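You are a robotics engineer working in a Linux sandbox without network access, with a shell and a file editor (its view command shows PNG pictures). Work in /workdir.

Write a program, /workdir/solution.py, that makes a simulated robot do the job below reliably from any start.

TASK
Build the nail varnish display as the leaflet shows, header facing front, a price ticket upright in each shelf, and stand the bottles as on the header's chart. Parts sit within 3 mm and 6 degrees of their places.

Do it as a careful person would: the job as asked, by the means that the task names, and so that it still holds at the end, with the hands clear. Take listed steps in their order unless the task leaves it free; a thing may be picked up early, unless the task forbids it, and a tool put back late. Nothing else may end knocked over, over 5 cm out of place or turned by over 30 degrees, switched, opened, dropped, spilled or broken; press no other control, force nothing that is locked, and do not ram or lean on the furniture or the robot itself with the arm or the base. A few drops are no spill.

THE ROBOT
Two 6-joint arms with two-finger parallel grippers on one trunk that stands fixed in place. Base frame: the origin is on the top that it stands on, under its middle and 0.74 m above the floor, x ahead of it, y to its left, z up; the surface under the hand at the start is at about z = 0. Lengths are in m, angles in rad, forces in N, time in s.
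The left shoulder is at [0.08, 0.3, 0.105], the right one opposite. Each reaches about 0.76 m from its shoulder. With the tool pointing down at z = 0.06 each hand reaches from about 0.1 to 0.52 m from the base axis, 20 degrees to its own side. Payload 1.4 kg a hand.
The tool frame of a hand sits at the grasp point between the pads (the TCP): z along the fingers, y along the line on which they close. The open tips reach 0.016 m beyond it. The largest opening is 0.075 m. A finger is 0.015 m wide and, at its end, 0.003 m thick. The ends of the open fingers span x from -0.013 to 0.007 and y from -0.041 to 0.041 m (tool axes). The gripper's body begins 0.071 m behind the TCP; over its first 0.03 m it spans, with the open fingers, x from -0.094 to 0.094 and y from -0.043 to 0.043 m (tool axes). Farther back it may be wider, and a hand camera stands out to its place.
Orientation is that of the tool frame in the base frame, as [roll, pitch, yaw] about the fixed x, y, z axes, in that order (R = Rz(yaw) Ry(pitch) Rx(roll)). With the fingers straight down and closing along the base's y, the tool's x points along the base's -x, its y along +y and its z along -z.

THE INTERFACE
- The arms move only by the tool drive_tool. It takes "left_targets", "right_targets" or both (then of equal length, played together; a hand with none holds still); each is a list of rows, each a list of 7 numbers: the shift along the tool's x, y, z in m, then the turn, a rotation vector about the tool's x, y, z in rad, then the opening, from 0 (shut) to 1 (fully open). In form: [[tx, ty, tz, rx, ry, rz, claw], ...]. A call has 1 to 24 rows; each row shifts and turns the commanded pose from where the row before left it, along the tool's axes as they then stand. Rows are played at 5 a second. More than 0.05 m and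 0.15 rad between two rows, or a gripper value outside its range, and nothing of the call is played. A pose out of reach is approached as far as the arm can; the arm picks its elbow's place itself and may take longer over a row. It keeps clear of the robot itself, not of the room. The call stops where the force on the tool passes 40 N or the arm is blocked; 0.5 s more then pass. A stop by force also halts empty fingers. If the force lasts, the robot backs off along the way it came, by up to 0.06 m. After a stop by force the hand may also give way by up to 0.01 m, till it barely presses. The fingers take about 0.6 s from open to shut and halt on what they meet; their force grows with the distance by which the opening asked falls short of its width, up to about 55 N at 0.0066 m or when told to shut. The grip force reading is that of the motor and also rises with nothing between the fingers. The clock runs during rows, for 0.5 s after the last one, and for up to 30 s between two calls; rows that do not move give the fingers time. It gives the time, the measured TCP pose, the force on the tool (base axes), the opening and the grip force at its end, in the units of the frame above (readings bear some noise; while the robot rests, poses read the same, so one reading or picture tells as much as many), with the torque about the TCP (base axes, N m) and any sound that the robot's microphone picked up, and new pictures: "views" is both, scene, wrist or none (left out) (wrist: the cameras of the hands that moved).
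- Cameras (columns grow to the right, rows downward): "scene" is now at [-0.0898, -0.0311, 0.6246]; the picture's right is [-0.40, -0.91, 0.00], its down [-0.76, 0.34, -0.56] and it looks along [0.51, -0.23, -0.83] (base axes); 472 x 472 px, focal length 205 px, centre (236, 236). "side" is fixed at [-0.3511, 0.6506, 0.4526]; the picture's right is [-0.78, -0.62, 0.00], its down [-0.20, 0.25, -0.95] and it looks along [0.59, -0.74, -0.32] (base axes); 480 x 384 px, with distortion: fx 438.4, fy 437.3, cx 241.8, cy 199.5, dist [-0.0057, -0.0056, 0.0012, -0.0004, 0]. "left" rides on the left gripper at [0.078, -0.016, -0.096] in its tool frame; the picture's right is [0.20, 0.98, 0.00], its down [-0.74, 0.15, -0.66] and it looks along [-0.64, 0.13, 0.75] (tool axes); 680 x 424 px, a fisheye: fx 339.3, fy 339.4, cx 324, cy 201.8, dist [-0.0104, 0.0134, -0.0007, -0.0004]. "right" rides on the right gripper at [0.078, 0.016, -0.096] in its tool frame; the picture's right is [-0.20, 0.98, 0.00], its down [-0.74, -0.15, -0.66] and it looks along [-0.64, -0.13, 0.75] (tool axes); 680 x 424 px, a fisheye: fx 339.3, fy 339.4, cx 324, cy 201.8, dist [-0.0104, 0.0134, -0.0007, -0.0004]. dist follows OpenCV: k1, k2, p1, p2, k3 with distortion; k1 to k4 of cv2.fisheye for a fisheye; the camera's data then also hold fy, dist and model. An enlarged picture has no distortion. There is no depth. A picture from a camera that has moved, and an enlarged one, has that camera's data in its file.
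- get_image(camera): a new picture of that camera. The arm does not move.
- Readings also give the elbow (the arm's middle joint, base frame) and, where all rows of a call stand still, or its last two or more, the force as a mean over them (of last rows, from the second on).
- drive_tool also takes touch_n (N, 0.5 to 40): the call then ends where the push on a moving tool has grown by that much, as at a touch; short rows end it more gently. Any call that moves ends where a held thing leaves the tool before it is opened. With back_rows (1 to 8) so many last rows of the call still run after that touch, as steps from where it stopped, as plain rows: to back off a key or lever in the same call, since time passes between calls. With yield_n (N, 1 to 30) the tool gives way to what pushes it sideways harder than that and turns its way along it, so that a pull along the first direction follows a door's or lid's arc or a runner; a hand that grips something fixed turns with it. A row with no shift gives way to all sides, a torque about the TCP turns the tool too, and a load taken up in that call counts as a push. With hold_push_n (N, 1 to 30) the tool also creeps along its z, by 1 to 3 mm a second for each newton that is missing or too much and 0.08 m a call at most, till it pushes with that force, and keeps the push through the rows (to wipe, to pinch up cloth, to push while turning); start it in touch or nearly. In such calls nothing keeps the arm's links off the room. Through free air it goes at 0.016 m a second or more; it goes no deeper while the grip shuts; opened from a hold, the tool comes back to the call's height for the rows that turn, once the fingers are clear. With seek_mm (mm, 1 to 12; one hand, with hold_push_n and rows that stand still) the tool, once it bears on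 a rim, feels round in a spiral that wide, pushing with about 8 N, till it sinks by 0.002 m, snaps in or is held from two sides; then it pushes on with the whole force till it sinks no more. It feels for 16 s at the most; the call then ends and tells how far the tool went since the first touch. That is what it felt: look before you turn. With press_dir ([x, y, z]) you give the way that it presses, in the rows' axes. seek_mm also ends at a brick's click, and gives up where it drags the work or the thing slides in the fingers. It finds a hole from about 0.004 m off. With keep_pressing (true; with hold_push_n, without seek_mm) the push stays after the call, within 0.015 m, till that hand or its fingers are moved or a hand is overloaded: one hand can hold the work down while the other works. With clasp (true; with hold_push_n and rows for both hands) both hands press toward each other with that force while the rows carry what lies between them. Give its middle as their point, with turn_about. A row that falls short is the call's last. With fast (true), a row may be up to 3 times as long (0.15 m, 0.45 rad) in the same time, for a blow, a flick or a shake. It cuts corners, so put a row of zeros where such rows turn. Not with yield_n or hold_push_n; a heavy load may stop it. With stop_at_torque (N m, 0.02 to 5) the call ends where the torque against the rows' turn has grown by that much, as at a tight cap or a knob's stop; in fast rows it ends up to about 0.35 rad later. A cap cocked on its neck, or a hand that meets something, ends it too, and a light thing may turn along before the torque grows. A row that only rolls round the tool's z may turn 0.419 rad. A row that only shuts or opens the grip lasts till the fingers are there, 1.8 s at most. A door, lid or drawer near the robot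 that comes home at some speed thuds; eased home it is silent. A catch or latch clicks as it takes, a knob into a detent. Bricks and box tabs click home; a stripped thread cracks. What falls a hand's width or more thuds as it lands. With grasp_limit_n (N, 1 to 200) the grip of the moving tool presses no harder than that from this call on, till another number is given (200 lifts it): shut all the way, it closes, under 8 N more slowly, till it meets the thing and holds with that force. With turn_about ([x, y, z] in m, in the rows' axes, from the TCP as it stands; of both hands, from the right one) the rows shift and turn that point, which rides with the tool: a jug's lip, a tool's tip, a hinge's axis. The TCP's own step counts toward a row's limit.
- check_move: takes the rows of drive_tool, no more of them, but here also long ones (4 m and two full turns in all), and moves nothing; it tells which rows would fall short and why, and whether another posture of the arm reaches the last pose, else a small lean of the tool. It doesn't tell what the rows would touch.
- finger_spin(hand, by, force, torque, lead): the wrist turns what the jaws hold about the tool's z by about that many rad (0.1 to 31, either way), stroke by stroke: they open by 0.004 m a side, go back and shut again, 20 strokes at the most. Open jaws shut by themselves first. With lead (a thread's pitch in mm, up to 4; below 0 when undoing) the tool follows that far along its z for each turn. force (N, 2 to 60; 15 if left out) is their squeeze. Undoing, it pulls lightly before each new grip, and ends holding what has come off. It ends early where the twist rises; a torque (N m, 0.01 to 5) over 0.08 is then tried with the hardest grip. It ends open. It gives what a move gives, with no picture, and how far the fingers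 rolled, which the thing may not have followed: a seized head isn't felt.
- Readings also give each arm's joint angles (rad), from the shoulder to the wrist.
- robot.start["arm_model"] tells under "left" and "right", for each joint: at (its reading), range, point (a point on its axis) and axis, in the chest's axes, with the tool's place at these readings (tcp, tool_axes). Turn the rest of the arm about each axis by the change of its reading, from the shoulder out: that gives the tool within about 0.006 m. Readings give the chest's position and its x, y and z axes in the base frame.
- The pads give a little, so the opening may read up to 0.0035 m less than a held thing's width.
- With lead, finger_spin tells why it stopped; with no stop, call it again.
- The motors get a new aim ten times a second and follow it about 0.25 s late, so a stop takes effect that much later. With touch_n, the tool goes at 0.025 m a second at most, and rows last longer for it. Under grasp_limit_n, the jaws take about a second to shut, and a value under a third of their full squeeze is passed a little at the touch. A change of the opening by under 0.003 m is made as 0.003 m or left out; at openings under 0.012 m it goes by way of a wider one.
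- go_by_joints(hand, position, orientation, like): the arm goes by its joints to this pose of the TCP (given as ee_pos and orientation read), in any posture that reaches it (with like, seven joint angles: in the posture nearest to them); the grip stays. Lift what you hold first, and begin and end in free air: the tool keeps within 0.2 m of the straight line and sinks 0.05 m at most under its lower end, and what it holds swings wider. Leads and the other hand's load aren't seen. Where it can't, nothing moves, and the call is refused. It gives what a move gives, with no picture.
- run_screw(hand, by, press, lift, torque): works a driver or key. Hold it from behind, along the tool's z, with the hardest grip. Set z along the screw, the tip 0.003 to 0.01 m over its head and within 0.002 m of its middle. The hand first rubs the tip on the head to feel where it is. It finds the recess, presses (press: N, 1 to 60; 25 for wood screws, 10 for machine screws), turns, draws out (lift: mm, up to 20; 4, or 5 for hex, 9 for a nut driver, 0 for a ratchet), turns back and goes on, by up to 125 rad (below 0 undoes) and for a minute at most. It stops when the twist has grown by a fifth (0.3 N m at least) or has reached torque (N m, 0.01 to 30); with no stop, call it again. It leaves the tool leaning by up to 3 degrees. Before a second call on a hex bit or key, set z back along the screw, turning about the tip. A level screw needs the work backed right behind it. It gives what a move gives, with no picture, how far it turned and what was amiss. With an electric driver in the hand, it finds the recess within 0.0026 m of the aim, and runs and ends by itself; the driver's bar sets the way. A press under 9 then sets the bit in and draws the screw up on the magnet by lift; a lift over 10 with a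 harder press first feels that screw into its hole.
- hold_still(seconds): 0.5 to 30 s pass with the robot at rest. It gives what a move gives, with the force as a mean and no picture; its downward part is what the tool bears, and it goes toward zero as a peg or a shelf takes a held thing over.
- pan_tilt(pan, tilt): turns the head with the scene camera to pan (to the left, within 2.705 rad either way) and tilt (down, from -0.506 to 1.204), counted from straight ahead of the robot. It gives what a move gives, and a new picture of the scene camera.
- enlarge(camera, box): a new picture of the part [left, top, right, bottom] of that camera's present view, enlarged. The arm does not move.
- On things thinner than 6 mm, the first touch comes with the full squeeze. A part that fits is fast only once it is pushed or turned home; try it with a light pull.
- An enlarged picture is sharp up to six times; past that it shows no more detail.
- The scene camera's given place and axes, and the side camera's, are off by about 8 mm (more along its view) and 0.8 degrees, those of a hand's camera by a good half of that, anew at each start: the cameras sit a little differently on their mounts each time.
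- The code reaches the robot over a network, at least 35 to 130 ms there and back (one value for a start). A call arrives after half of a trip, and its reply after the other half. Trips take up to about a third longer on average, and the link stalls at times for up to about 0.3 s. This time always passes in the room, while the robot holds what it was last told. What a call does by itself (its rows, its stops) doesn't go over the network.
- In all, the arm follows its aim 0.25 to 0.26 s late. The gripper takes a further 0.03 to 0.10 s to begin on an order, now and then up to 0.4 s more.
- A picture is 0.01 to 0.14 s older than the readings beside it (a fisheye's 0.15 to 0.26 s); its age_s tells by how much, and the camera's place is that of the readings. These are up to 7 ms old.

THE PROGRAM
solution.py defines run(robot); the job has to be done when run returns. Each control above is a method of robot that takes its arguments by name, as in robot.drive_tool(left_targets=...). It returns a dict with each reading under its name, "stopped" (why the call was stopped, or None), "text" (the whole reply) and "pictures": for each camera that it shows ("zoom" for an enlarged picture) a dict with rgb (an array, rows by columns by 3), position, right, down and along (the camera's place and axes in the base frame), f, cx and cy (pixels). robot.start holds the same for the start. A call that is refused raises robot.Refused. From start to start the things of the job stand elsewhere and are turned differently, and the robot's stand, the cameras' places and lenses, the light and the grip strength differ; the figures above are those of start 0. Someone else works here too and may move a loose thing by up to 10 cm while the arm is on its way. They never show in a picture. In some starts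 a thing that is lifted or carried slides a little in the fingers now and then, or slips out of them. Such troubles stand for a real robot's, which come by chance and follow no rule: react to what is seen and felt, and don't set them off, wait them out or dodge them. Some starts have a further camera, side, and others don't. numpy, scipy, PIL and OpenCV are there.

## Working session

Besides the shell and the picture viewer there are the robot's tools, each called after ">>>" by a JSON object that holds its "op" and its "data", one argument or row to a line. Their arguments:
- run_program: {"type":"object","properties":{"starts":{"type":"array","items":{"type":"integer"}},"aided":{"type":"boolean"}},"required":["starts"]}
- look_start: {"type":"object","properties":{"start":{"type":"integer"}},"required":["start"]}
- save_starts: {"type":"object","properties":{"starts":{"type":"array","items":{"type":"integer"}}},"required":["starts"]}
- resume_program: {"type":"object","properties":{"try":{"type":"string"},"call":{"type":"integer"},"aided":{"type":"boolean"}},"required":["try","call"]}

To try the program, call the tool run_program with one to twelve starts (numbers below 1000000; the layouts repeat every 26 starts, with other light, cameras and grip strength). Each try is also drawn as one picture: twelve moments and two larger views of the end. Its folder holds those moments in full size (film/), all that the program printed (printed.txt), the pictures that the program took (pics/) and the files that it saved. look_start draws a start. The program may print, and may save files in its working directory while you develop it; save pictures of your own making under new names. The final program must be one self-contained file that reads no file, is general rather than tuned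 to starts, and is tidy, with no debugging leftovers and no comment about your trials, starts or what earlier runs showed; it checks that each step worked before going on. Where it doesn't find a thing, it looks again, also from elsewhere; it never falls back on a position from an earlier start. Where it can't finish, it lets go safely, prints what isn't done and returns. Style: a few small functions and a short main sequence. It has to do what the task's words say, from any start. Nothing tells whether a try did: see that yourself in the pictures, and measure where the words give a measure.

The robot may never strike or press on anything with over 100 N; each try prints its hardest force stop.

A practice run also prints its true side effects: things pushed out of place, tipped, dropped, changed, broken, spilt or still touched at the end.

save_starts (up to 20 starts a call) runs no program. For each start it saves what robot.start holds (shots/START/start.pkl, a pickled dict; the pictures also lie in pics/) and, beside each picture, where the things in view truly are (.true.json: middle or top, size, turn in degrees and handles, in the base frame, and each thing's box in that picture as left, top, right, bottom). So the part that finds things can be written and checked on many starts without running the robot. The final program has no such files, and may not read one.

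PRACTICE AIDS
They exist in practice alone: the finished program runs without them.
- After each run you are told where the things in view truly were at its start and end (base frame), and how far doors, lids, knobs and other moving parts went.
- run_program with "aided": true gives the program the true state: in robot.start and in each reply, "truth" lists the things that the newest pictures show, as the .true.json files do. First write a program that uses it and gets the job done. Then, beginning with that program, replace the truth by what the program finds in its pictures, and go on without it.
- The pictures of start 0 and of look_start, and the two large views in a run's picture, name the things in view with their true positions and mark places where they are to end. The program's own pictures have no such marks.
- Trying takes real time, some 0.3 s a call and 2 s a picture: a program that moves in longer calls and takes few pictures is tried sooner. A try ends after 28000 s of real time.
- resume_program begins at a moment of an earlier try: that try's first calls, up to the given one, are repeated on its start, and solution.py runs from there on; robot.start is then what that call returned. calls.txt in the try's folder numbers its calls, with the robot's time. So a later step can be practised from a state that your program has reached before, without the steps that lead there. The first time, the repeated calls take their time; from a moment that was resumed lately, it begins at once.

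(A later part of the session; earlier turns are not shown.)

```bash
cd /workdir && cat t81.py && cat ed.py && cat build.py
```

```text
from dbg import *
from multiprocessing import Pool
def entries(d):
    out=[];base=None;state={}
    for f in sorted(glob.glob(d+'/looks/*.pkl'))[45:]:
        p=pickle.load(open(f,'rb'));T=p.get('truth') or [];base=next((t for t in T if 'base' in t['name']),base)
        for t in T:
            if base and 'ticket' in t['name']:
                o=apply(inv(true_pose(base)),np.array(t['centre']));S=SEATS['ticket'][:,:3,3]+[0,0,.01775];n=int(np.linalg.norm(S-o,axis=1).argmin())
                if np.linalg.norm(S[n]-o)<.006 and any(a=='ticket' and s==n for a,_,s in p['pre']['things']): out.append((f,n,t['tilt'],(o-S[n])[1]/MM))
    return out
def load(f):
    p=pickle.load(open(f,'rb'));lens=np.array([[p['focal'],0,p['centre'][0]],[0,p['focal'],p['centre'][1]],[0,0,1]])
    return p,View(cv2.imdecode(p['rgb'],1),p['pose'],lens,p['balls'])
def one(e):
    f,n,tilt,dy=e;p,v=load(f);TH=p['pre']['things'];B=lambda k,s: np.vstack([placed(SHAPES[a].boxes,P) for a,P,m in TH if (a,m)!=(k,s)])
    base=[x[1] for x in p['fits'] if x[0]=='base'][0];b0=[P for a,P,_ in TH if a=='base'][0]
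    sh=track(v,'shelf',b0@SEATS['shelf'][2-n],spread((2,2,2),(1.2,1.2,1)),B('shelf',2-n))
    seat=sh.pose@inv(SEATS['shelf'][2-n])@SEATS['ticket'][n];bx=B('ticket',n)
    fits=[track(v,'ticket',seat@frame(Z*5*MM,X*l*DEG)@frame(-Z*5*MM),spread((1,.4,.4),(.7,.4,.7)),bx) for l in (-6,0,6)]
    k=int(np.argmax([x.quality for x in fits]));free=Fit(v,'ticket',fits[k].pose,fits[k].pose,spread((2,2,2),(6,2,2)),bx)
    return e,(sh.quality,sh.seen,fits[1].seen,distance(v.pose,seat)/MM,breadth(v.eye,'ticket',seat)),[x.quality for x in fits],offset(seat,free.pose),getattr(free,'covariance',np.eye(6))[3,3]**.5/DEG
if __name__=='__main__':
    E=sum((entries(d) for d in sorted(glob.glob('runs/04[3-9]*')+glob.glob('runs/050*'))),[]);rng=np.random.default_rng(0)
    L=[e for e in E if e[2]==6];U=[e for e in E if e[2]==0];print(len(L),len(U));E=[L[i] for i in rng.permutation(len(L))[:350]]+[U[i] for i in rng.permutation(len(U))[:350]]
    with Pool(2) as P: A=P.map(one,E,10)
    pickle.dump(A,open('pics/tl.pkl','wb'))
def sub(f,a,b):
    s=open(f).read();assert s.count(a)==1,(f,a,s.count(a));open(f,'w').write(s.replace(a,b))
def span(f,a,b,new):
    s=open(f).read();i=s.index(a);j=s.index(b,i+1) if b else len(s);open(f,'w').write(s[:i]+new+s[j:])
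import glob
G,PA,V,A,W,P,K,J=sorted(glob.glob('/workdir/src/*.py'))
import glob,sys
src=''.join(open(f).read() for f in sorted(glob.glob('/workdir/src/*.py'))).rstrip()+'\n'
open('/workdir/core.py','w').write(src)
if len(sys.argv)>1: open('/workdir/solution.py','w').write(''.join(l for l in src.splitlines(True) if 'probe(' not in l))
```

```bash
cd /workdir && cat src/1_geometry.py src/2_parts.py
```

```text
"""Builds the nail varnish display: sides, shelves, header, tickets, then the bottles.

Parts are found by fitting their known outlines to enlarged pictures. The display's base
also serves as the target on which arms and cameras are calibrated. Poses are 4x4 matrices
in the robot's base frame; the parts' drawings are in mm.
"""
import copy
import re
from contextlib import suppress

import cv2
import numpy as np
from scipy import ndimage
from scipy.linalg import block_diag
from scipy.optimize import least_squares, linear_sum_assignment
from scipy.spatial.transform import Rotation

MM, DEG = 1e-3, np.pi / 180
X, Y, Z = np.eye(3)
NO_BOXES = np.zeros((0, 15))
RANDOM = np.random.default_rng(0)


class Trouble(Exception):
    """A step did not work out; it may be tried again."""


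# ---------------------------------------------------------------- geometry

def unit(v):
    return v / (np.linalg.norm(v, axis=-1, keepdims=True) + 1e-12)


def frame(place=(0, 0, 0), turn=(0, 0, 0)):
    """The pose, or poses, at a place with a rotation vector."""
    place, turn = np.broadcast_arrays(np.asarray(place, float), np.asarray(turn, float))
    pose = np.zeros(place.shape[:-1] + (4, 4))
    pose[..., :3, :3] = Rotation.from_rotvec(turn.reshape(-1, 3).copy()).as_matrix().reshape(place.shape + (3,))
    pose[..., :3, 3], pose[..., 3, 3] = place, 1
    return pose


def twist(x):
    return frame(x[..., :3], x[..., 3:])


def inv(pose):
    return np.linalg.inv(pose)


def offset(a, b):
    """Shift and turn from pose a to pose b, in a's axes."""
    step = inv(a) @ b
    return np.r_[step[:3, 3], Rotation.from_matrix(step[:3, :3]).as_rotvec()]


def apply(pose, points):
    shift = pose[..., None, :3, 3] if pose.ndim > 2 else pose[:3, 3]
    return np.asarray(points) @ np.swapaxes(pose[..., :3, :3], -1, -2) + shift


def restated(covariance, pose):
    """A covariance of small shifts and turns, carried from a pose's own axes to those that the pose is given in."""
    axes = pose[:3, :3]
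    carry = np.block([[axes, np.cross(pose[:3, 3], axes.T).T], [0 * axes, axes]])
    return carry @ covariance @ carry.T


def yaw_of(pose):
    return np.arctan2(pose[1, 0], pose[0, 0])


def distance(a, b):
    return np.linalg.norm(a[..., :3, 3] - b[..., :3, 3], axis=-1)


def raised(pose, height):
    return frame(Z * height) @ pose


def nudged(poses, change):
    """Poses shifted and turned about their own places, along the axes that they are given in."""
    poses = poses.copy()
    poses[..., :3, :3], poses[..., :3, 3] = twist(change)[:3, :3] @ poses[..., :3, :3], poses[..., :3, 3] + change[:3]
    return poses


def backed(tool, way):
    return tool @ frame(-Z * way)


def grid(*axes):
    """All combinations of the given values, one to a row."""
    return np.stack(np.meshgrid(*axes, indexing='ij'), -1).reshape(-1, len(axes)).astype(float)


def pointing(places, heading, tilt, lean=0):
    """Tool poses: fingers down, tipped by tilt toward the heading and by lean sideways."""
    heading, tilt, lean = (np.asarray(a, float)[..., None] for a in (heading, tilt, lean))
    return frame(places, Z * heading) @ frame(turn=X * lean) @ frame(turn=Y * (np.pi - tilt))


def boxes_of(spans):
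    """Boxes (rows of centre, half size and axes) from x0, x1, y0, y1, z0, z1 in mm."""
    spans = np.reshape(spans, (-1, 3, 2)) * MM
    return np.c_[spans.mean(2), abs(spans[..., 1] - spans[..., 0]) / 2, np.tile(np.eye(3).ravel(), (len(spans), 1))]


def placed(boxes, pose):
    axes = pose[:3, :3] @ boxes[:, 6:].reshape(-1, 3, 3)
    return np.c_[apply(pose, boxes[:, :3]), boxes[:, 3:6], axes.reshape(-1, 9)]


def in_box_axes(points, boxes):
    """Points (..., 3) as seen from each box: (..., boxes, 3)."""
    axes = boxes[:, 6:].reshape(-1, 3, 3)
    local = points @ np.hstack(axes) - np.einsum('ki,kij->kj', boxes[:, :3], axes).ravel()
    return local.reshape(points.shape[:-1] + (len(boxes), 3))


def in_batches(function, points):
    """Applies a function to many points, some thousands at a time."""
    flat = points.reshape(-1, 3)
    results = [function(some) for some in np.array_split(flat, len(flat) // 3000 + 1)]
    return np.concatenate(results).reshape(points.shape[:-1])


def box_distance(points, boxes):
    """Distance from each point to the nearest box."""
    def measure(some):
        outside = np.maximum(abs(in_box_axes(some, boxes)) - boxes[:, 3:6], 0)
        return np.sqrt(np.einsum('...i,...i', outside, outside).min(-1))

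    return in_batches(measure, points) if len(boxes) else np.ones(points.shape[:-1])


def behind_boxes(eye, points, boxes, grow):
    def hidden(some):
        start, half = in_box_axes(eye, boxes), boxes[:, 3:6] + grow
        ray = in_box_axes(some, boxes) - start + 1e-12
        a, b = (-half - start) / ray, (half - start) / ray
        enter, leave = np.minimum(a, b).max(-1), np.maximum(a, b).min(-1)
        return ((enter < leave) & (enter < 1) & (leave > 0)).any(1)

    return in_batches(hidden, points) if len(boxes) else np.zeros(points.shape[:-1], bool)


def behind_balls(eye, points, balls, grow):
    """Balls are rows of centre and radius; those round the eye itself hide nothing."""
    def hidden(some):
        ray, centre = some - eye, balls[:, :3] - eye
        along, length = ray @ centre.T, (ray ** 2).sum(1)[:, None]
        share = np.clip(along / length, 0, 1)
        return ((centre ** 2).sum(1) - 2 * share * along + share ** 2 * length < (balls[:, 3] + grow) ** 2).any(1)

    balls = balls[np.linalg.norm(balls[:, :3] - eye, axis=1) > balls[:, 3] + 10 * MM]
    return in_batches(hidden, points)


# ---------------------------------------------------------------- the parts

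class Shape:
    """A part's drawing: edges to look for and how crisp they are, boxes that it fills, points that show its colour."""

    def __init__(self, tint, tinted, holder=(), crisp=1.):
        self.tint, self.tinted, self.holder, self.crisp = tint, np.array(tinted) * MM, boxes_of(holder), crisp
        self.edges, self.boxes, self.balls = np.zeros((0, 13)), NO_BOXES, np.zeros((0, 4))

    def edge(self, a, b, face, other_face, rounding=0):
        a, b = np.array(a, float), np.array(b, float)
        count = max(1, int(np.linalg.norm(b - a) / 2))
        rest = np.r_[unit(b - a), face, other_face, rounding * MM]
        pieces = [np.r_[(a + (b - a) * (k + .5) / count) * MM, rest] for k in range(count)]
        self.edges = np.vstack([self.edges] + pieces)

    def mark(self, points, face):
            self.edge(a, b, face, face)

    def prism(self, outline, axis, low, high, rounding=0):
        """An anticlockwise outline drawn out along an axis; a third number thins that corner."""
        def corner(point, level):
            return np.insert(np.array(point[:2], float), axis, np.sign(level) * point[2] / 2 if point[2:] else level)

        def outward(a, b):
            return unit(np.insert([b[1] - a[1], a[0] - b[0]], axis, 0.))

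        for before, a, b in zip(outline[-1:] + outline, outline, outline[1:] + outline[:1]):
            for level, face in ((high, np.eye(3)[axis]), (low, -np.eye(3)[axis])):
                self.edge(corner(a, level), corner(b, level), face, outward(a, b), rounding)
            if (a[0] - before[0]) * (b[1] - a[1]) > (a[1] - before[1]) * (b[0] - a[0]):
                self.edge(corner(a, low), corner(a, high), outward(before, a), outward(a, b), rounding)

    def fill(self, *spans):
        box = boxes_of(spans)[0]
        radius = box[3:6].min()
        counts = np.ceil(2 * (box[3:6] - radius) / max(radius, 14 * MM)).astype(int) + 1
        centres = box[:3] + grid(*(np.linspace(-h, h, n) for h, n in zip(box[3:6] - radius, counts)))
        self.boxes = np.vstack([self.boxes, box])
        self.balls = np.vstack([self.balls, np.c_[centres, np.full(len(centres), radius)]])

    def block(self, x0, x1, y0, y1, z0, z1, rounding=0):
        self.fill(x0, x1, y0, y1, z0, z1)
        self.prism([(x0, y0), (x1, y0), (x1, y1), (x0, y1)], 2, z0, z1, rounding)


def rectangle(x, y, half_x, half_y, z):
    return [(x + i * half_x, y + j * half_y, z) for i, j in ((-1, -1), (1, -1), (1, 1), (-1, 1), (-1, -1))]


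def arc(x, y, z, radius, start=0, end=360, pieces=24):
    return [(x + radius * np.cos(a), y + radius * np.sin(a), z) for a in np.linspace(start, end, pieces + 1) * DEG]


def base_shape():
    shape = Shape('pink', grid((-40, -20, 0, 20, 40), (-77,), (6,)))
    shape.block(-94.9, 94.9, -86.9, 86.9, 0, 6, 1.3)
    for x in (-70, 70):
        for wall, cap in ((-7.2, -83.7), (3, 79.7)):
            shape.block(x + wall, x + wall + 4.2, -79.7, 79.7, 6, 24.1, 1.3)
            shape.block(x - 7.2, x + 7.2, cap, cap + 4, 6, 24.8, 1.3)
    shape.mark(rectangle(0, -77.05, 50, 9.05, 6.45), Z)
    return shape


def side_shape():
    tops = ((-74, 22), (-50, 31), (-28, 48), (-4, 59), (18, 76), (42, 87), (75, 108))
    shape = Shape('purple', [(0, y, z) for y, top in tops for z in np.linspace(21, top, top // 25 + 1)],
                  (-28, 28, -64, 64, -6, 18), .83)
    outline = [(-79, 2.5), (-76.5, 0), (76.5, 0), (79, 2.5), (79, 112), (73.1, 112), (71.5, 110.4), (71.5, 92),
               (67.5, 92), (67.5, 110.4), (65.9, 112), (60, 112)]
    for back, front, tab, z in ((60, 13, 42, 80), (13, -33, -4, 52), (-33, -79, -50, 24)):
        outline += [(back, z), (tab + 7, z), (tab + 7, z + 6.2), (tab + 4.5, z + 11.2, 2), (tab - 4.5, z + 11.2, 2),
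                    (tab - 7, z + 6.2), (tab - 7, z), (front, z)]
        shape.fill(-2.5, 2.5, front, back, 0, z)
        shape.fill(-2, 2, tab - 6, tab + 6, z, z + 11)
    shape.fill(-2.5, 2.5, 60, 79, 0, 92)
    for y in (60, 71.5):
        shape.fill(-2.5, 2.5, y, y + 7.5, 92, 112)
    shape.prism(outline, 0, -2.5, 2.5)
    return shape


def shelf_shape():
    shape = Shape('white', grid((-80, -58, -20, 20, 58, 80), (-8, 16), (16,)))
    shape.block(-86, 86, -21.5, 21.5, 0, 16)
    shape.mark(rectangle(0, -15.5, 25.9, 1.7, 16), Z)
    for x in (-70, 70):
        shape.mark(rectangle(x, 6, 3.2, 7.7, 16), Z)
    for x in (-40, 0, 40):
        shape.mark(arc(x, 6, 14.8, 12.65, pieces=36), Z)
    return shape


def header_shape():
    shape = Shape('pink', [*grid((-75, -35, 5, 40, 75), [0], (40, 65)), *grid((-75, -57, -39, -21), [0], (79, 127))],
                  (-53, 53, -18, 18, -6, 20))
    outline = [(-86, 0)]
    for x in (-70, 70):
        outline += [(x - 5.8, 0), (x - 3.3, 2.5), (x - 3.3, 8), (x + 3.3, 8), (x + 3.3, 2.5), (x + 5.8, 0)]
    shape.prism(outline + [(86, 0), (86, 129.6), (80.6, 135), (-80.6, 135), (-86, 129.6)], 1, -1.5, 1.5)
    shape.fill(-86, 86, -1.5, 1.5, 0, 135)
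    for outline in [rectangle(48, 102.15, 30, 26.15, 0)] + [arc(x, z, 0, 7.2, pieces=16) for x, _, z in CHART / MM]:
        shape.mark([(x, -1.6, z) for x, z, _ in outline], -Y)
    return shape


def ticket_shape():
    shape = Shape('yellow', grid((-20, 0, 20), (0,), (17, 30)), (-17, 17, -25, 25, -6, 12))
    shape.prism([(-25, 2.4), (-22.6, 0), (22.6, 0), (25, 2.4), (25, 33.5), (-25, 33.5)], 1, -1, 1)
    shape.fill(-25, 25, -1, 1, 0, 33.5)
    return shape


def bottle_shape():
    """Drawn as it looks from its -y side; it is turned to face each camera."""
    shape = Shape('any', [(0, 0, 50)], crisp=.93)
    lines = [arc(0, 0, 65.5, 7.14, 0, 180, 12), arc(0, 0, 66, 5.87), arc(0, 0, 37.6, 7.27, 195, 345, 10),
             arc(0, 0, 2.2, 11.8, 180, 360, 14), arc(0, 0, 30.9, 12, 0, 40, 4), arc(0, 0, 30.9, 12, 140, 180, 4)]
    for way in (-1, 1):
        lines += [[(way * 7.27, 0, 39), (way * 7.14, 0, 65)], [(way * 12, 0, 3), (way * 12, 0, 30)]]
    for line in lines:
        shape.mark(line, (0, -.6, .8))
    shape.fill(-11, 11, -11, 11, 0, 37)
    shape.fill(-7, 7, -7, 7, 37, 66)
    return shape


# The chart's dots on the header, and the seats on the base in the leaflet's order: bottles from the back row on.
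CHART = np.array([(x, -1.6, z) for z in (118.2, 102, 85.8) for x in (30, 48, 66)]) * MM
SHELVES = [(0, -56, 30), (0, -10, 58), (0, 36, 86)]
SEATS = {'side': [(-70, 0, 6), (70, 0, 6)], 'shelf': SHELVES, 'header': [(0, 69.5, 90)],
         'ticket': [(0, y - 15.5, z + 6) for _, y, z in SHELVES[::-1]],
         'bottle': [(x, y + 6, z + 6) for _, y, z in SHELVES[::-1] for x in (-40, 0, 40)]}
SEATS = {kind: frame(np.array(places) * MM) for kind, places in SEATS.items()}
SHAPES = {'base': base_shape(), 'side': side_shape(), 'shelf': shelf_shape(), 'header': header_shape(),
          'ticket': ticket_shape(), 'bottle': bottle_shape()}
COUNTS = {'base': 1, **{kind: len(seats) for kind, seats in SEATS.items()}}
STEPS = [(kind, number) for kind in SEATS for number in range(COUNTS[kind])]
SWATCHES = {'header': CHART, 'bottle': grid((-2.5, 0, 2.5), (-2.5, 0, 2.5), [66]) * MM}  # where colours are read


def rest_height(kind):
    return 6 * MM if len(SHAPES[kind].holder) else 0
```

```bash
cd /workdir && cat src/5_world.py
```

```text
# ---------------------------------------------------------------- what the robot knows

TABLE = (0, .75, -.95, .65)  # the stretch of x and y that is surveyed
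ROBOT_FOOT = boxes_of([(0, 60, -430, 430, 0, 30), (0, 100, 175, 425, 0, 5), (0, 100, -425, -175, 0, 5)])
GOOD_FIT, LOST_FIT = .45, .3
BASE_SPREAD = spread((4, 4, 3), (.3, .3, .5))  # how far from its place the scene camera may see the base
# Ever wider searches for a load in the fingers: how far aside, the spread of shift and turn, the fit that is enough.
LOAD_SEARCHES = ([(0, 3, 3, .75), (0, 6, 10, .75), (0, 5, 22, .52)]
                 + [(aside, 7, 4, .65) for aside in (-20, 20, -40, 40, -60, 60)])


class Thing:
    """A part, with the holder that it came in and, once it is built in, the number of its seat."""

    def __init__(self, kind, pose, eye):
        self.kind, self.pose, self.seat, self.colours, self.weights = kind, pose, None, [], []
        self.racked, self.surveyed, self.first_seen_from, self.vagueness = True, None, eye, np.inf
        self.sure, self.inspections = False, 0

    @property
    def boxes(self):
        return placed(SHAPES[self.kind].boxes, self.pose)

    @property
    def holder(self):
        return placed(SHAPES[self.kind].holder, self.levelled) if self.racked else NO_BOXES

    @property
    def levelled(self):
        return frame([*self.pose[:2, 3], rest_height(self.kind)], Z * yaw_of(self.pose))

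    def sighted(self, view, pose):
        """Takes a pose that is news, or seen from nearer and steeper. A find is sure once seen from a second side."""
        sight = view.eye - pose[:3, 3]
        self.sure |= unit(sight) @ unit(self.first_seen_from - pose[:3, 3]) < np.cos(15 * DEG)
        vagueness = max(.3, sight @ sight / max(sight[2], MM))
        news = distance(pose, self.pose) > 16 * MM * vagueness or pose[:3, 0] @ self.pose[:3, 0] < 0
        if vagueness < 1.2 * self.vagueness or news or self.seat is not None:
            self.pose, self.vagueness = pose, vagueness

    def note_colours(self, view, pose, boxes):
        """Notes the colour on a bottle's cap, or those of the header's chart, apart from brightness and glare."""
        if self.kind in SWATCHES:
            points = apply(pose, SWATCHES[self.kind])
            slant = unit(np.cross(points[6] - points[0], points[2] - points[0])) @ unit(view.eye - points[4])
            if slant > .3 and view.sees(points, boxes).all():
                rgb = view.colours(view.pixels(points))
                rgb = rgb[[rgb.min(1).argmin()]] if self.kind == 'bottle' else rgb  # the rest of the cap is white
                chroma = rgb - rgb.mean(1)[:, None]
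                self.colours.append(chroma / np.hypot(np.linalg.norm(chroma, axis=1), rgb.max(1) / 3 + 10)[:, None])
                self.weights.append((slant ** 2 * view.focal / distance(pose, view.pose)) ** 2)


def boxes_of_all(things):
    return np.vstack([NO_BOXES] + [thing.boxes for thing in things])


def camera_pose(picture):
    axes = np.c_[picture['right'], picture['down'], picture['along']]
    return frame(picture['position'], Rotation.from_matrix(axes).as_rotvec())


def lens_matrix(picture):
    return np.array([[picture['f'], 0, picture['cx'] - .5], [0, picture['f'], picture['cy'] - .5], [0, 0, 1]])


def table_mosaic(robot, balls):
    """Enlarged pieces of the scene camera's picture, joined into a view straight down with 1 mm to a pixel."""
    whole = robot.get_image(camera='scene')['pictures']['scene']
    eye, side = np.array(whole['position']), whole['rgb'].shape[1] // 4
    pose, lens = frame(eye, np.pi * unit(X - Y)), dict(f=eye[2] / MM, cx=(TABLE[3] - eye[1]) / MM, cy=800 - eye[0] / MM)
    wide = View(whole['rgb'], camera_pose(whole), lens_matrix(whole), balls)
    table = grid(np.arange(.05, TABLE[1], .02), np.arange(*TABLE[2:], .02), [0])
    corners = np.unique(wide.pixels(table[wide.shows(table)]) // side, axis=0).astype(int) * side
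    pieces = [robot.enlarge(camera='scene', box=[x, y, x + side, y + side])['pictures']['zoom']
              for x, y in corners.tolist()]
    mosaic = None
    for piece in [whole] + pieces:
        warp = lens_matrix(piece) @ camera_pose(piece)[:3, :3].T @ pose[:3, :3] @ inv(lens_matrix(lens))
        image = np.dstack([piece['rgb'], np.ones(piece['rgb'].shape[:2])]).astype(np.float32)
        image = cv2.warpPerspective(image, warp, (1600, 900), flags=cv2.INTER_LINEAR | cv2.WARP_INVERSE_MAP)
        image, covered = image[..., :3], image[..., 3] > .999
        if mosaic is None:
            mosaic = image
        elif covered.any():
            mosaic[covered] = image[covered] * mosaic[covered].mean() / image[covered].mean()
    return View(mosaic, pose, lens_matrix(lens), balls)


class Room:
    """Everything that is no part of the job, as tall as it could be from how it covers the bare table in the mosaic."""
    CELL, CORNER = 10 * MM, np.array([-.3, TABLE[2], 0])
    CELLS = CORNER + CELL * grid(range(115), range(160), range(60)).reshape(115, 160, 60, 3)

    def __init__(self, view):
        self.view, self.fields = view, {}
        self.floor = grid(np.arange(*TABLE[:2], 5 * MM), np.arange(*TABLE[2:], 5 * MM), [0]).reshape(150, -1, 3)
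        hue, saturation, value = cv2.split(cv2.cvtColor(view.colours(view.pixels(self.floor)), cv2.COLOR_RGB2HSV))
        tints = np.dstack([np.cos(hue * DEG), np.sin(hue * DEG)]) * saturation[..., None]
        middle = (self.floor[..., 0] < .5) & (abs(self.floor[..., 1]) < .4)
        usual = np.median(tints[middle], 0)
        dark = value < .35 * np.median(value[middle])
        unlike = np.linalg.norm(tints - usual, axis=-1) / np.linalg.norm(usual) + dark
        self.armed = behind_balls(view.eye, self.floor, view.balls, 25 * MM)
        self.on_table = np.maximum.accumulate(((unlike < .18) & ~self.armed).sum(0) > 6)  # a wall is at its right end
        self.bare = ndimage.median_filter(unlike < .35, 3) & self.on_table

    def places(self, reach, boxes):
        """Points of the table, 3 mm apart, that are within reach of where it is bare or hidden by the boxes."""
        near = ndimage.distance_transform_edt(~self.free_floor(boxes)) * 5 * MM <= reach
        points = grid(np.arange(.02, TABLE[1], 3 * MM), np.arange(*TABLE[2:], 3 * MM), [0])
        return points[self.on_floor(near, points)]

    def hiding_places(self, boxes):
        """Points of the table where the mosaic shows something else, and where nothing known stands."""
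        points = self.places(.03, boxes)[::23]
        return points[~self.on_floor(self.bare, points) & (box_distance(points, boxes) > 15 * MM)]

    def free_floor(self, boxes):
        hidden = self.armed | behind_boxes(self.view.eye, self.floor, boxes, 14 * MM)
        nearest = ndimage.distance_transform_edt(hidden, (5, 1), return_distances=False, return_indices=True)
        return self.bare[tuple(nearest)] & self.on_table

    def on_floor(self, mask, points):
        cells = np.round((points[..., :2] - self.floor[0, 0, :2]) / (5 * MM)).astype(int) + 1
        return np.pad(mask, 1)[np.clip(cells[..., 0], 1, len(mask) + 1), np.clip(cells[..., 1], 0, mask.shape[1] + 1)]

    def rebuild(self, boxes, arms):
        """For each arm, a field of distances to the room, the mast and the other arm where that is parked."""
        cells, eye, ahead = self.CELLS, self.view.eye, np.clip(self.CELLS, [.04, -1, 0], [1, 1, .5])
        covered = ~self.on_floor(self.free_floor(boxes), eye + (ahead - eye) * eye[2] / (eye[2] - ahead[..., 2:]))
        filled = np.logical_and.accumulate(covered, 2)
        filled[..., 15:] = ndimage.grey_opening(filled[..., 15:], (4, 4, 1))  # what is thin is not taken to be tall
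        for level in range(60):  # the leaflets at the back lean away
            filled[80:, :, level] &= np.roll(filled[..., level], round(level * np.tan(20 * DEG)), 0)[80:]
        filled |= box_distance(cells, MAST) == 0
        for arm, other in (arms, arms[::-1]):
            taken = filled.copy()
            for centre, radius in zip(*other.balls(PARKED, WIDEST)):
                cell = np.round((centre - self.CORNER) / self.CELL).astype(int)
                i, j, k = (slice(max(0, n - 6), n + 7) for n in cell)
                taken[i, j, k] |= np.linalg.norm(cells[i, j, k] - centre, axis=-1) < radius + self.CELL
            self.fields[arm.name] = (ndimage.distance_transform_edt(~taken) - .5).astype(np.float32) * self.CELL

    def block(self, boxes):
        for field in self.fields.values():
            field[..., :20] = np.minimum(field[..., :20], box_distance(self.CELLS[:, :, :20], boxes))

    def clearance(self, arm, points):
        cells = np.moveaxis((points - self.CORNER) / self.CELL, -1, 0)
        return ndimage.map_coordinates(self.fields[arm.name], cells, order=1, mode='nearest')


class World:
    """The things, the room and the arms, with a Kalman filter over the arms' errors and the display's place."""

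    def __init__(self, robot):
        self.robot, self.things, self.holders, self.room, self.site = robot, [], ROBOT_FOOT[1:], None, None
        self.errors, self.covariance, self.scene_error, self.setbacks = np.zeros(54), np.zeros((54, 54)), np.eye(4), 0
        self.arms = [Arm(robot, name, self.errors[24 * k:24 * k + 24]) for k, name in enumerate(('left', 'right'))]
        own = block_diag(spread((7,) * 3, (.5,) * 3), spread((4,) * 3, (1,) * 3), np.eye(6) * (2.2 * DEG) ** 2)
        self.covariance[:42, :42] = block_diag(own, np.zeros((6, 6)), own)
        stands = np.r_[0:6, 24:30]
        shared = np.vstack([np.block([[np.eye(3), -np.cross(arm.shoulder[:3, 3], np.eye(3)).T],
                                      [np.zeros((3, 3)), np.eye(3)]]) for arm in self.arms])
        self.covariance[np.ix_(stands, stands)] += shared @ spread((10, 10, 3), (1.4, 1.4, 1)) @ shared.T

    def of(self, kind):
        return [thing for thing in self.things if thing.kind == kind]

    def loose(self, kind):
        return [thing for thing in self.of(kind) if thing.seat is None]

    def seated(self, kind, number):
        return next((thing for thing in self.of(kind) if thing.seat == number), None)

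    def seat(self, kind, number):
        return self.base.pose @ SEATS[kind][number]

    def empty_seats(self):
        return [step for step in STEPS if not self.seated(*step)]

    def holding(self, thing):
        return any(arm.load is thing for arm in self.arms)

    def movable(self, *without):
        """The things that can be put aside."""
        return [thing for thing in self.loose('bottle') + self.loose('shelf') if thing not in without]

    def missing(self):
        return [kind for kind, count in COUNTS.items() if len(self.of(kind)) < count]

    def doubtful(self):
        """The things that need another look: unconfirmed finds, and those whose colours are wanted."""
        coloured = self.loose('bottle') + [header for header in self.of('header') if header.seat is not None]
        return [thing for thing in self.things if not thing.sure or thing in coloured and not thing.colours]

    @property
    def ready_arms(self):
        return [arm for arm in self.arms if arm.calibrated]

    @property
    def base(self):
        return self.of('base')[0]

    def boxes(self, *without):
        return np.vstack([self.holders, *(thing.holder for thing in self.things),
                          boxes_of_all(thing for thing in self.things if thing not in without)])

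    def robot_balls(self):
        return np.vstack([np.column_stack(arm.balls(arm.joints, arm.gap)) for arm in self.arms])

    def survey(self):
        """Finds the things and the room with the scene camera, while the arms are parked."""
        view = table_mosaic(self.robot, self.robot_balls())
        view.pose = self.scene_error @ view.pose
        self.room = Room(view)
        if self.of('base'):
            self.find_display(view)
        self.observe(view, [thing for thing in self.things if thing.kind != 'base' and not self.holding(thing)])
        self.discover(view)
        self.note_places()
        self.map_room()

    def note_places(self):
        """Notes where the mosaic shows each thing, if it does."""
        for thing in self.things:
            fit = track(self.room.view, thing.kind, thing.pose, 2 * resting_spread(thing.kind), self.boxes(thing))
            thing.surveyed = fit.pose if fit.quality > GOOD_FIT else None

    def find_display(self, view):
        """Follows the base, with all that is built on it, if it has been shifted."""
        boxes = self.boxes(self.base, *(thing for thing in self.things if thing.seat is not None))
        near, *far = (track(view, 'base', self.base.pose, spread((size, size, 2), (.3, .3, size / 3)), boxes)
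                      for size in (4, 20, 50, 50))
        far = max(far, key=lambda fit: fit.quality)
        if far.quality > max(near.quality + .1, LOST_FIT):
            self.shift_display(far.pose)

    def shift_display(self, pose):
        self.move_base(frame([*pose[:2, 3], 0], Z * yaw_of(pose)))
        self.forget(48, spread((8, 8, 0), (0, 0, 3)))

    def align_scene(self):
        """Corrects the scene camera's pose so that it agrees with the hands' cameras on where the things are."""
        def misses(error):
            view.pose = given @ twist(error)
            return np.r_[(view.pixels(ends[:, 0]) - pixels).ravel() / 2, error / np.repeat([15 * MM, DEG], 3)]

        view = self.room.view
        for _ in range(3):
            ends = np.reshape([apply(np.array([thing.pose, thing.surveyed]), SHAPES[thing.kind].balls[[0, -1], :3])
                               for thing in self.things if thing.surveyed is not None], (-1, 2, 2, 3))
            given, pixels = view.pose, view.pixels(ends[:, 1])
            view.pose = given @ twist(least_squares(misses, np.zeros(6), loss='soft_l1').x)
            self.scene_error = view.pose @ inv(given) @ self.scene_error
            self.note_places()
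        self.room = Room(view)

    def map_room(self):
        self.room.rebuild(np.vstack([self.boxes(), ROBOT_FOOT[:1]]), self.arms)

    def look(self, arm, things=None):
        """Looks with a hand's camera at these things, or at all, and learns from it; gives the view and the fits."""
        picture = self.robot.enlarge(camera=arm.name, box=[112, 0, 536, 424])['pictures']['zoom']
        given = camera_pose(picture)
        self.forget(24 * self.arms.index(arm) + 18, np.eye(6) * (.12 * DEG) ** 2)
        view = View(picture['rgb'], arm.true_camera(given), lens_matrix(picture), self.robot_balls())
        fits = {}
        if self.of('base'):
            fits[self.base] = self.calibrate(arm, given, view)
            view.pose, view.balls = arm.true_camera(given), self.robot_balls()
        if arm.load:
            fits[arm.load] = self.follow_load(arm, view)
        if arm.calibrated:
            wanted = self.things if things is None else things
            fits.update(self.observe(view, [thing for thing in wanted if thing not in fits]))
            if things is None:
                self.discover(view)
        return view, fits

    def scene_view(self, picture):
        return View(picture['rgb'], self.scene_error @ camera_pose(picture), lens_matrix(picture), self.robot_balls())

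    def enlarged(self, things):
        """An enlarged view of these things from the scene camera."""
        view = self.scene_view(self.robot.get_image(camera='scene')['pictures']['scene'])
        pixels = view.pixels(np.vstack([apply(thing.pose, SHAPES[thing.kind].balls[:, :3]) for thing in things]))
        half = min(np.ptp(pixels, axis=0).max() / 2 + 8, 100)
        middle = np.clip((pixels.max(0) + pixels.min(0)) / 2, half, view.size - half)
        box = np.r_[middle - half, middle + half].astype(int).tolist()
        return self.scene_view(self.robot.enlarge(camera='scene', box=box)['pictures']['zoom'])

    def base_has_gone(self):
        """Whether the scene camera misses the base where it found it."""
        place = self.base.pose if self.base.surveyed is None else self.base.surveyed
        fit = track(self.enlarged([self.base]), 'base', place, BASE_SPREAD, self.boxes(self.base))
        return fit.quality < LOST_FIT and fit.seen > .3

    def close_up(self, things):
        """An enlarged view that is set right by the display's base, if that shows, and the base's fit."""
        view = self.enlarged(things)
        fit = track(view, 'base', self.base.pose, BASE_SPREAD, self.boxes(self.base))
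        if fit.quality > GOOD_FIT and fit.seen > .15:
            view.pose = self.base.pose @ inv(fit.pose) @ view.pose
        return view, {self.base: fit}

    def glance(self, arm, things):
        """Looks with the scene camera at the load and at these parts of the display; gives the view and the fits."""
        view, fits = self.close_up([arm.load] + [self.base] * int(distance(arm.load.pose, self.base.pose) < .2))
        if breadth(view.eye, arm.load.kind, arm.load.pose) > .3:
            fits.update(self.observe(view, things))
            # without the display in view, only the load's lengthwise shift and tilt can be trusted
            anchored = any(fit.quality > GOOD_FIT and fit.seen > .15 for fit in fits.values())
            fits[arm.load] = self.follow_load(arm, view, 1 if anchored else [1, 0, 0, 0, 1, 0])
        return view, fits

    def follow_load(self, arm, view, trusted=1):
        """Finds how the load lies in the fingers: it may have slid, or have been pushed along just before they shut."""
        kind, boxes, fit = arm.load.kind, self.boxes(arm.load), None
        # the header's plain end does not tell how far off it is
        edge_on = kind == 'header' and breadth(view.eye, kind, arm.load.pose) < .3
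        pads = frame(inv(arm.hold)[:3, 3]) if edge_on else inv(arm.hold)
        for aside, shift, turn, enough in LOAD_SEARCHES:
            guess = frame(unit(np.cross(arm.tool[:3, 1], Z)) * aside * MM) @ arm.tool @ arm.hold
            if not aside or box_distance(apply(inv(guess) @ arm.tool, [Z * 8 * MM]), SHAPES[kind].boxes)[0] < 5 * MM:
                slip = spread((.3 if edge_on else shift, 1, shift), (1, turn, 1))
                wider = track(view, kind, guess, restated(slip, pads), boxes)
                fit = wider if not fit or wider.quality > fit.quality + (.2 if aside else .09) else fit
            if fit.quality > enough:
                break
        if fit.quality > GOOD_FIT:
            arm.hold = arm.hold @ twist(offset(arm.tool @ arm.hold, fit.pose) * trusted)
            arm.load.pose = arm.tool @ arm.hold
        return fit

    def forget(self, first, covariance):
        """Starts six of the filter's numbers afresh."""
        part = slice(first, first + 6)
        self.errors[part] = self.covariance[part] = self.covariance[:, part] = 0
        self.covariance[part, part] = covariance

    def calibrate(self, arm, given, view):
        """Corrects the arm's errors and the base's place from where the base appears in the view."""
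        def miss(errors):
            self.errors[:] = errors
            return offset(self.base.pose @ twist(errors[48:]), arm.true_camera(given) @ seen)

        seen, errors = inv(view.pose) @ self.base.pose, self.errors.copy()
        slopes = np.array([miss(errors + step) for step in 1e-5 * np.eye(len(errors))]).T / 1e-5
        self.errors[:] = errors
        self.covariance[48:, 48:] += spread((.2, .2, 0), (0, 0, .1))
        expected = slopes @ self.covariance @ slopes.T
        fit = track(view, 'base', self.base.pose, expected + spread((3, 3, 1), (.3, .3, 1)), self.boxes(self.base))
        if fit.quality < GOOD_FIT or fit.seen < .1:
            return fit
        seen, self.base.sure = inv(view.pose) @ fit.pose, True
        if miss(errors) @ np.linalg.solve(expected + fit.covariance, miss(errors)) > 30:
            self.covariance[48:, 48:] += spread((5, 5, 0), (0, 0, 2))
        gain = self.covariance @ slopes.T @ inv(slopes @ self.covariance @ slopes.T + fit.covariance)
        for _ in range(3):
            now = self.errors.copy()
            self.errors[:] = errors - gain @ (miss(now) - slopes @ (now - errors))
        self.covariance -= gain @ slopes @ self.covariance
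        self.covariance = (self.covariance + self.covariance.T) / 2
        self.move_base(self.base.pose @ twist(self.errors[48:]))
        self.errors[48:] = 0
        return fit

    def move_base(self, pose):
        change = pose @ inv(self.base.pose)
        for thing in self.things:
            if thing.kind == 'base' or thing.seat is not None:
                thing.pose = change @ thing.pose

    def locate(self, view, thing):
        """Fits a thing near where it should be; one that is not yet handled may also stand the other way round."""
        boxes, covariance = self.boxes(thing), resting_spread(thing.kind) * (1 if thing.sure else 4)
        if thing.seat is not None:
            fit = track(view, thing.kind, self.seat(thing.kind, thing.seat), spread((2, 2, 2), (1.2, 1.2, 1)), boxes)
            doubtful = not thing.sure or fit.plain and fit.quality < .7
            wide = track(view, thing.kind, thing.pose, spread((4, 4, 7), (4, 7, 2)), boxes) if doubtful else fit
            return wide if wide.quality > fit.quality + .2 else fit
        guess = thing.pose if abs(thing.pose[2, 3] - rest_height(thing.kind)) > 12 * MM else thing.levelled
        leans = {'ticket': (-8, 0, 8), 'header': (-2, 0, 2)}.get(thing.kind, [0])  # these stand loosely in their racks
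        fit = max((track(view, thing.kind, guess @ frame(turn=X * lean * DEG), covariance, boxes) for lean in leans),
                  key=lambda fit: fit.merit if thing.kind == 'header' else fit.quality)
        if thing.racked and fit.plain and thing.kind in ('side', 'shelf', 'header'):
            turned = track(view, thing.kind, guess @ frame(turn=Z * np.pi), 4 * resting_spread(thing.kind), boxes)
            return turned if turned.plain and turned.merit > 1.15 * fit.merit else fit
        return fit

    def observe(self, view, things):
        """Fits those of the things that should be in view; a loose one that is plainly not there is forgotten."""
        fits = {}
        for thing in things:
            fit = fits[thing] = self.locate(view, thing)
            if fit.quality > GOOD_FIT and (fit.seen > .15 if thing.sure or thing.seat is not None else fit.plain):
                thing.sighted(view, fit.pose)
                thing.note_colours(view, fit.pose, self.boxes(thing))
            elif fit.quality < LOST_FIT and fit.plain and thing.seat is None and not self.holding(thing):
                self.remove(thing)
        return fits

    def discover(self, view):
        """Searches the view for the things that are not yet known: in the seat that is due, and on the table."""
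        for kind, number in self.empty_seats()[:1] if self.site is not None else []:
            thing = Thing(kind, self.seat(kind, number), view.eye)
            thing.seat = number
            if kind in self.missing() and (fit := self.locate(view, thing)).quality > GOOD_FIT and fit.plain:
                self.things.append(thing)
        for kind in sorted(self.missing(), key=('base', 'header', 'side', 'ticket', 'bottle', 'shelf').index):
            reach = {'base': .1, 'side': .08, 'header': .06, 'bottle': .02}.get(kind, .04) * (1 + self.setbacks / 2)
            places = self.room.places(reach, self.boxes())
            for fit in detect(view, kind, self.boxes(), places[view.shows(places)]):
                thing, balls = Thing(kind, fit.pose, view.eye), SHAPES[kind].balls
                gaps = box_distance(apply(fit.pose, balls[:, :3]) + Z * 4 * MM, boxes_of_all(self.things))
                apart = gaps > np.minimum(balls[:, 3], 3 * MM)
                if fit.quality > GOOD_FIT and fit.plain and apart.all() and kind in self.missing():
                    self.things.append(thing)
                    thing.pose = self.locate(view, thing).pose
                    thing.sighted(view, thing.levelled)
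                    thing.note_colours(view, fit.pose, self.boxes(thing))

    def remove(self, thing):
        """Forgets a thing; the arms keep off its place until the room is mapped anew."""
        self.things = [other for other in self.things if other is not thing]
        self.room.block(np.vstack([thing.boxes, thing.holder]))

    def bottle_seats(self):
        """Matches the loose bottles' colours to the chart's dots for the seats that are still empty."""
        bottles, seats = self.loose('bottle'), [n for n in range(COUNTS['bottle']) if not self.seated('bottle', n)]
        chart, *colours = (np.average(thing.colours, 0, thing.weights) for thing in self.of('header') + bottles)
        rows, columns = linear_sum_assignment(((chart[seats, None] - np.vstack(colours)) ** 2).sum(-1))
        return {seats[row]: bottles[column] for row, column in zip(rows, columns)}
```

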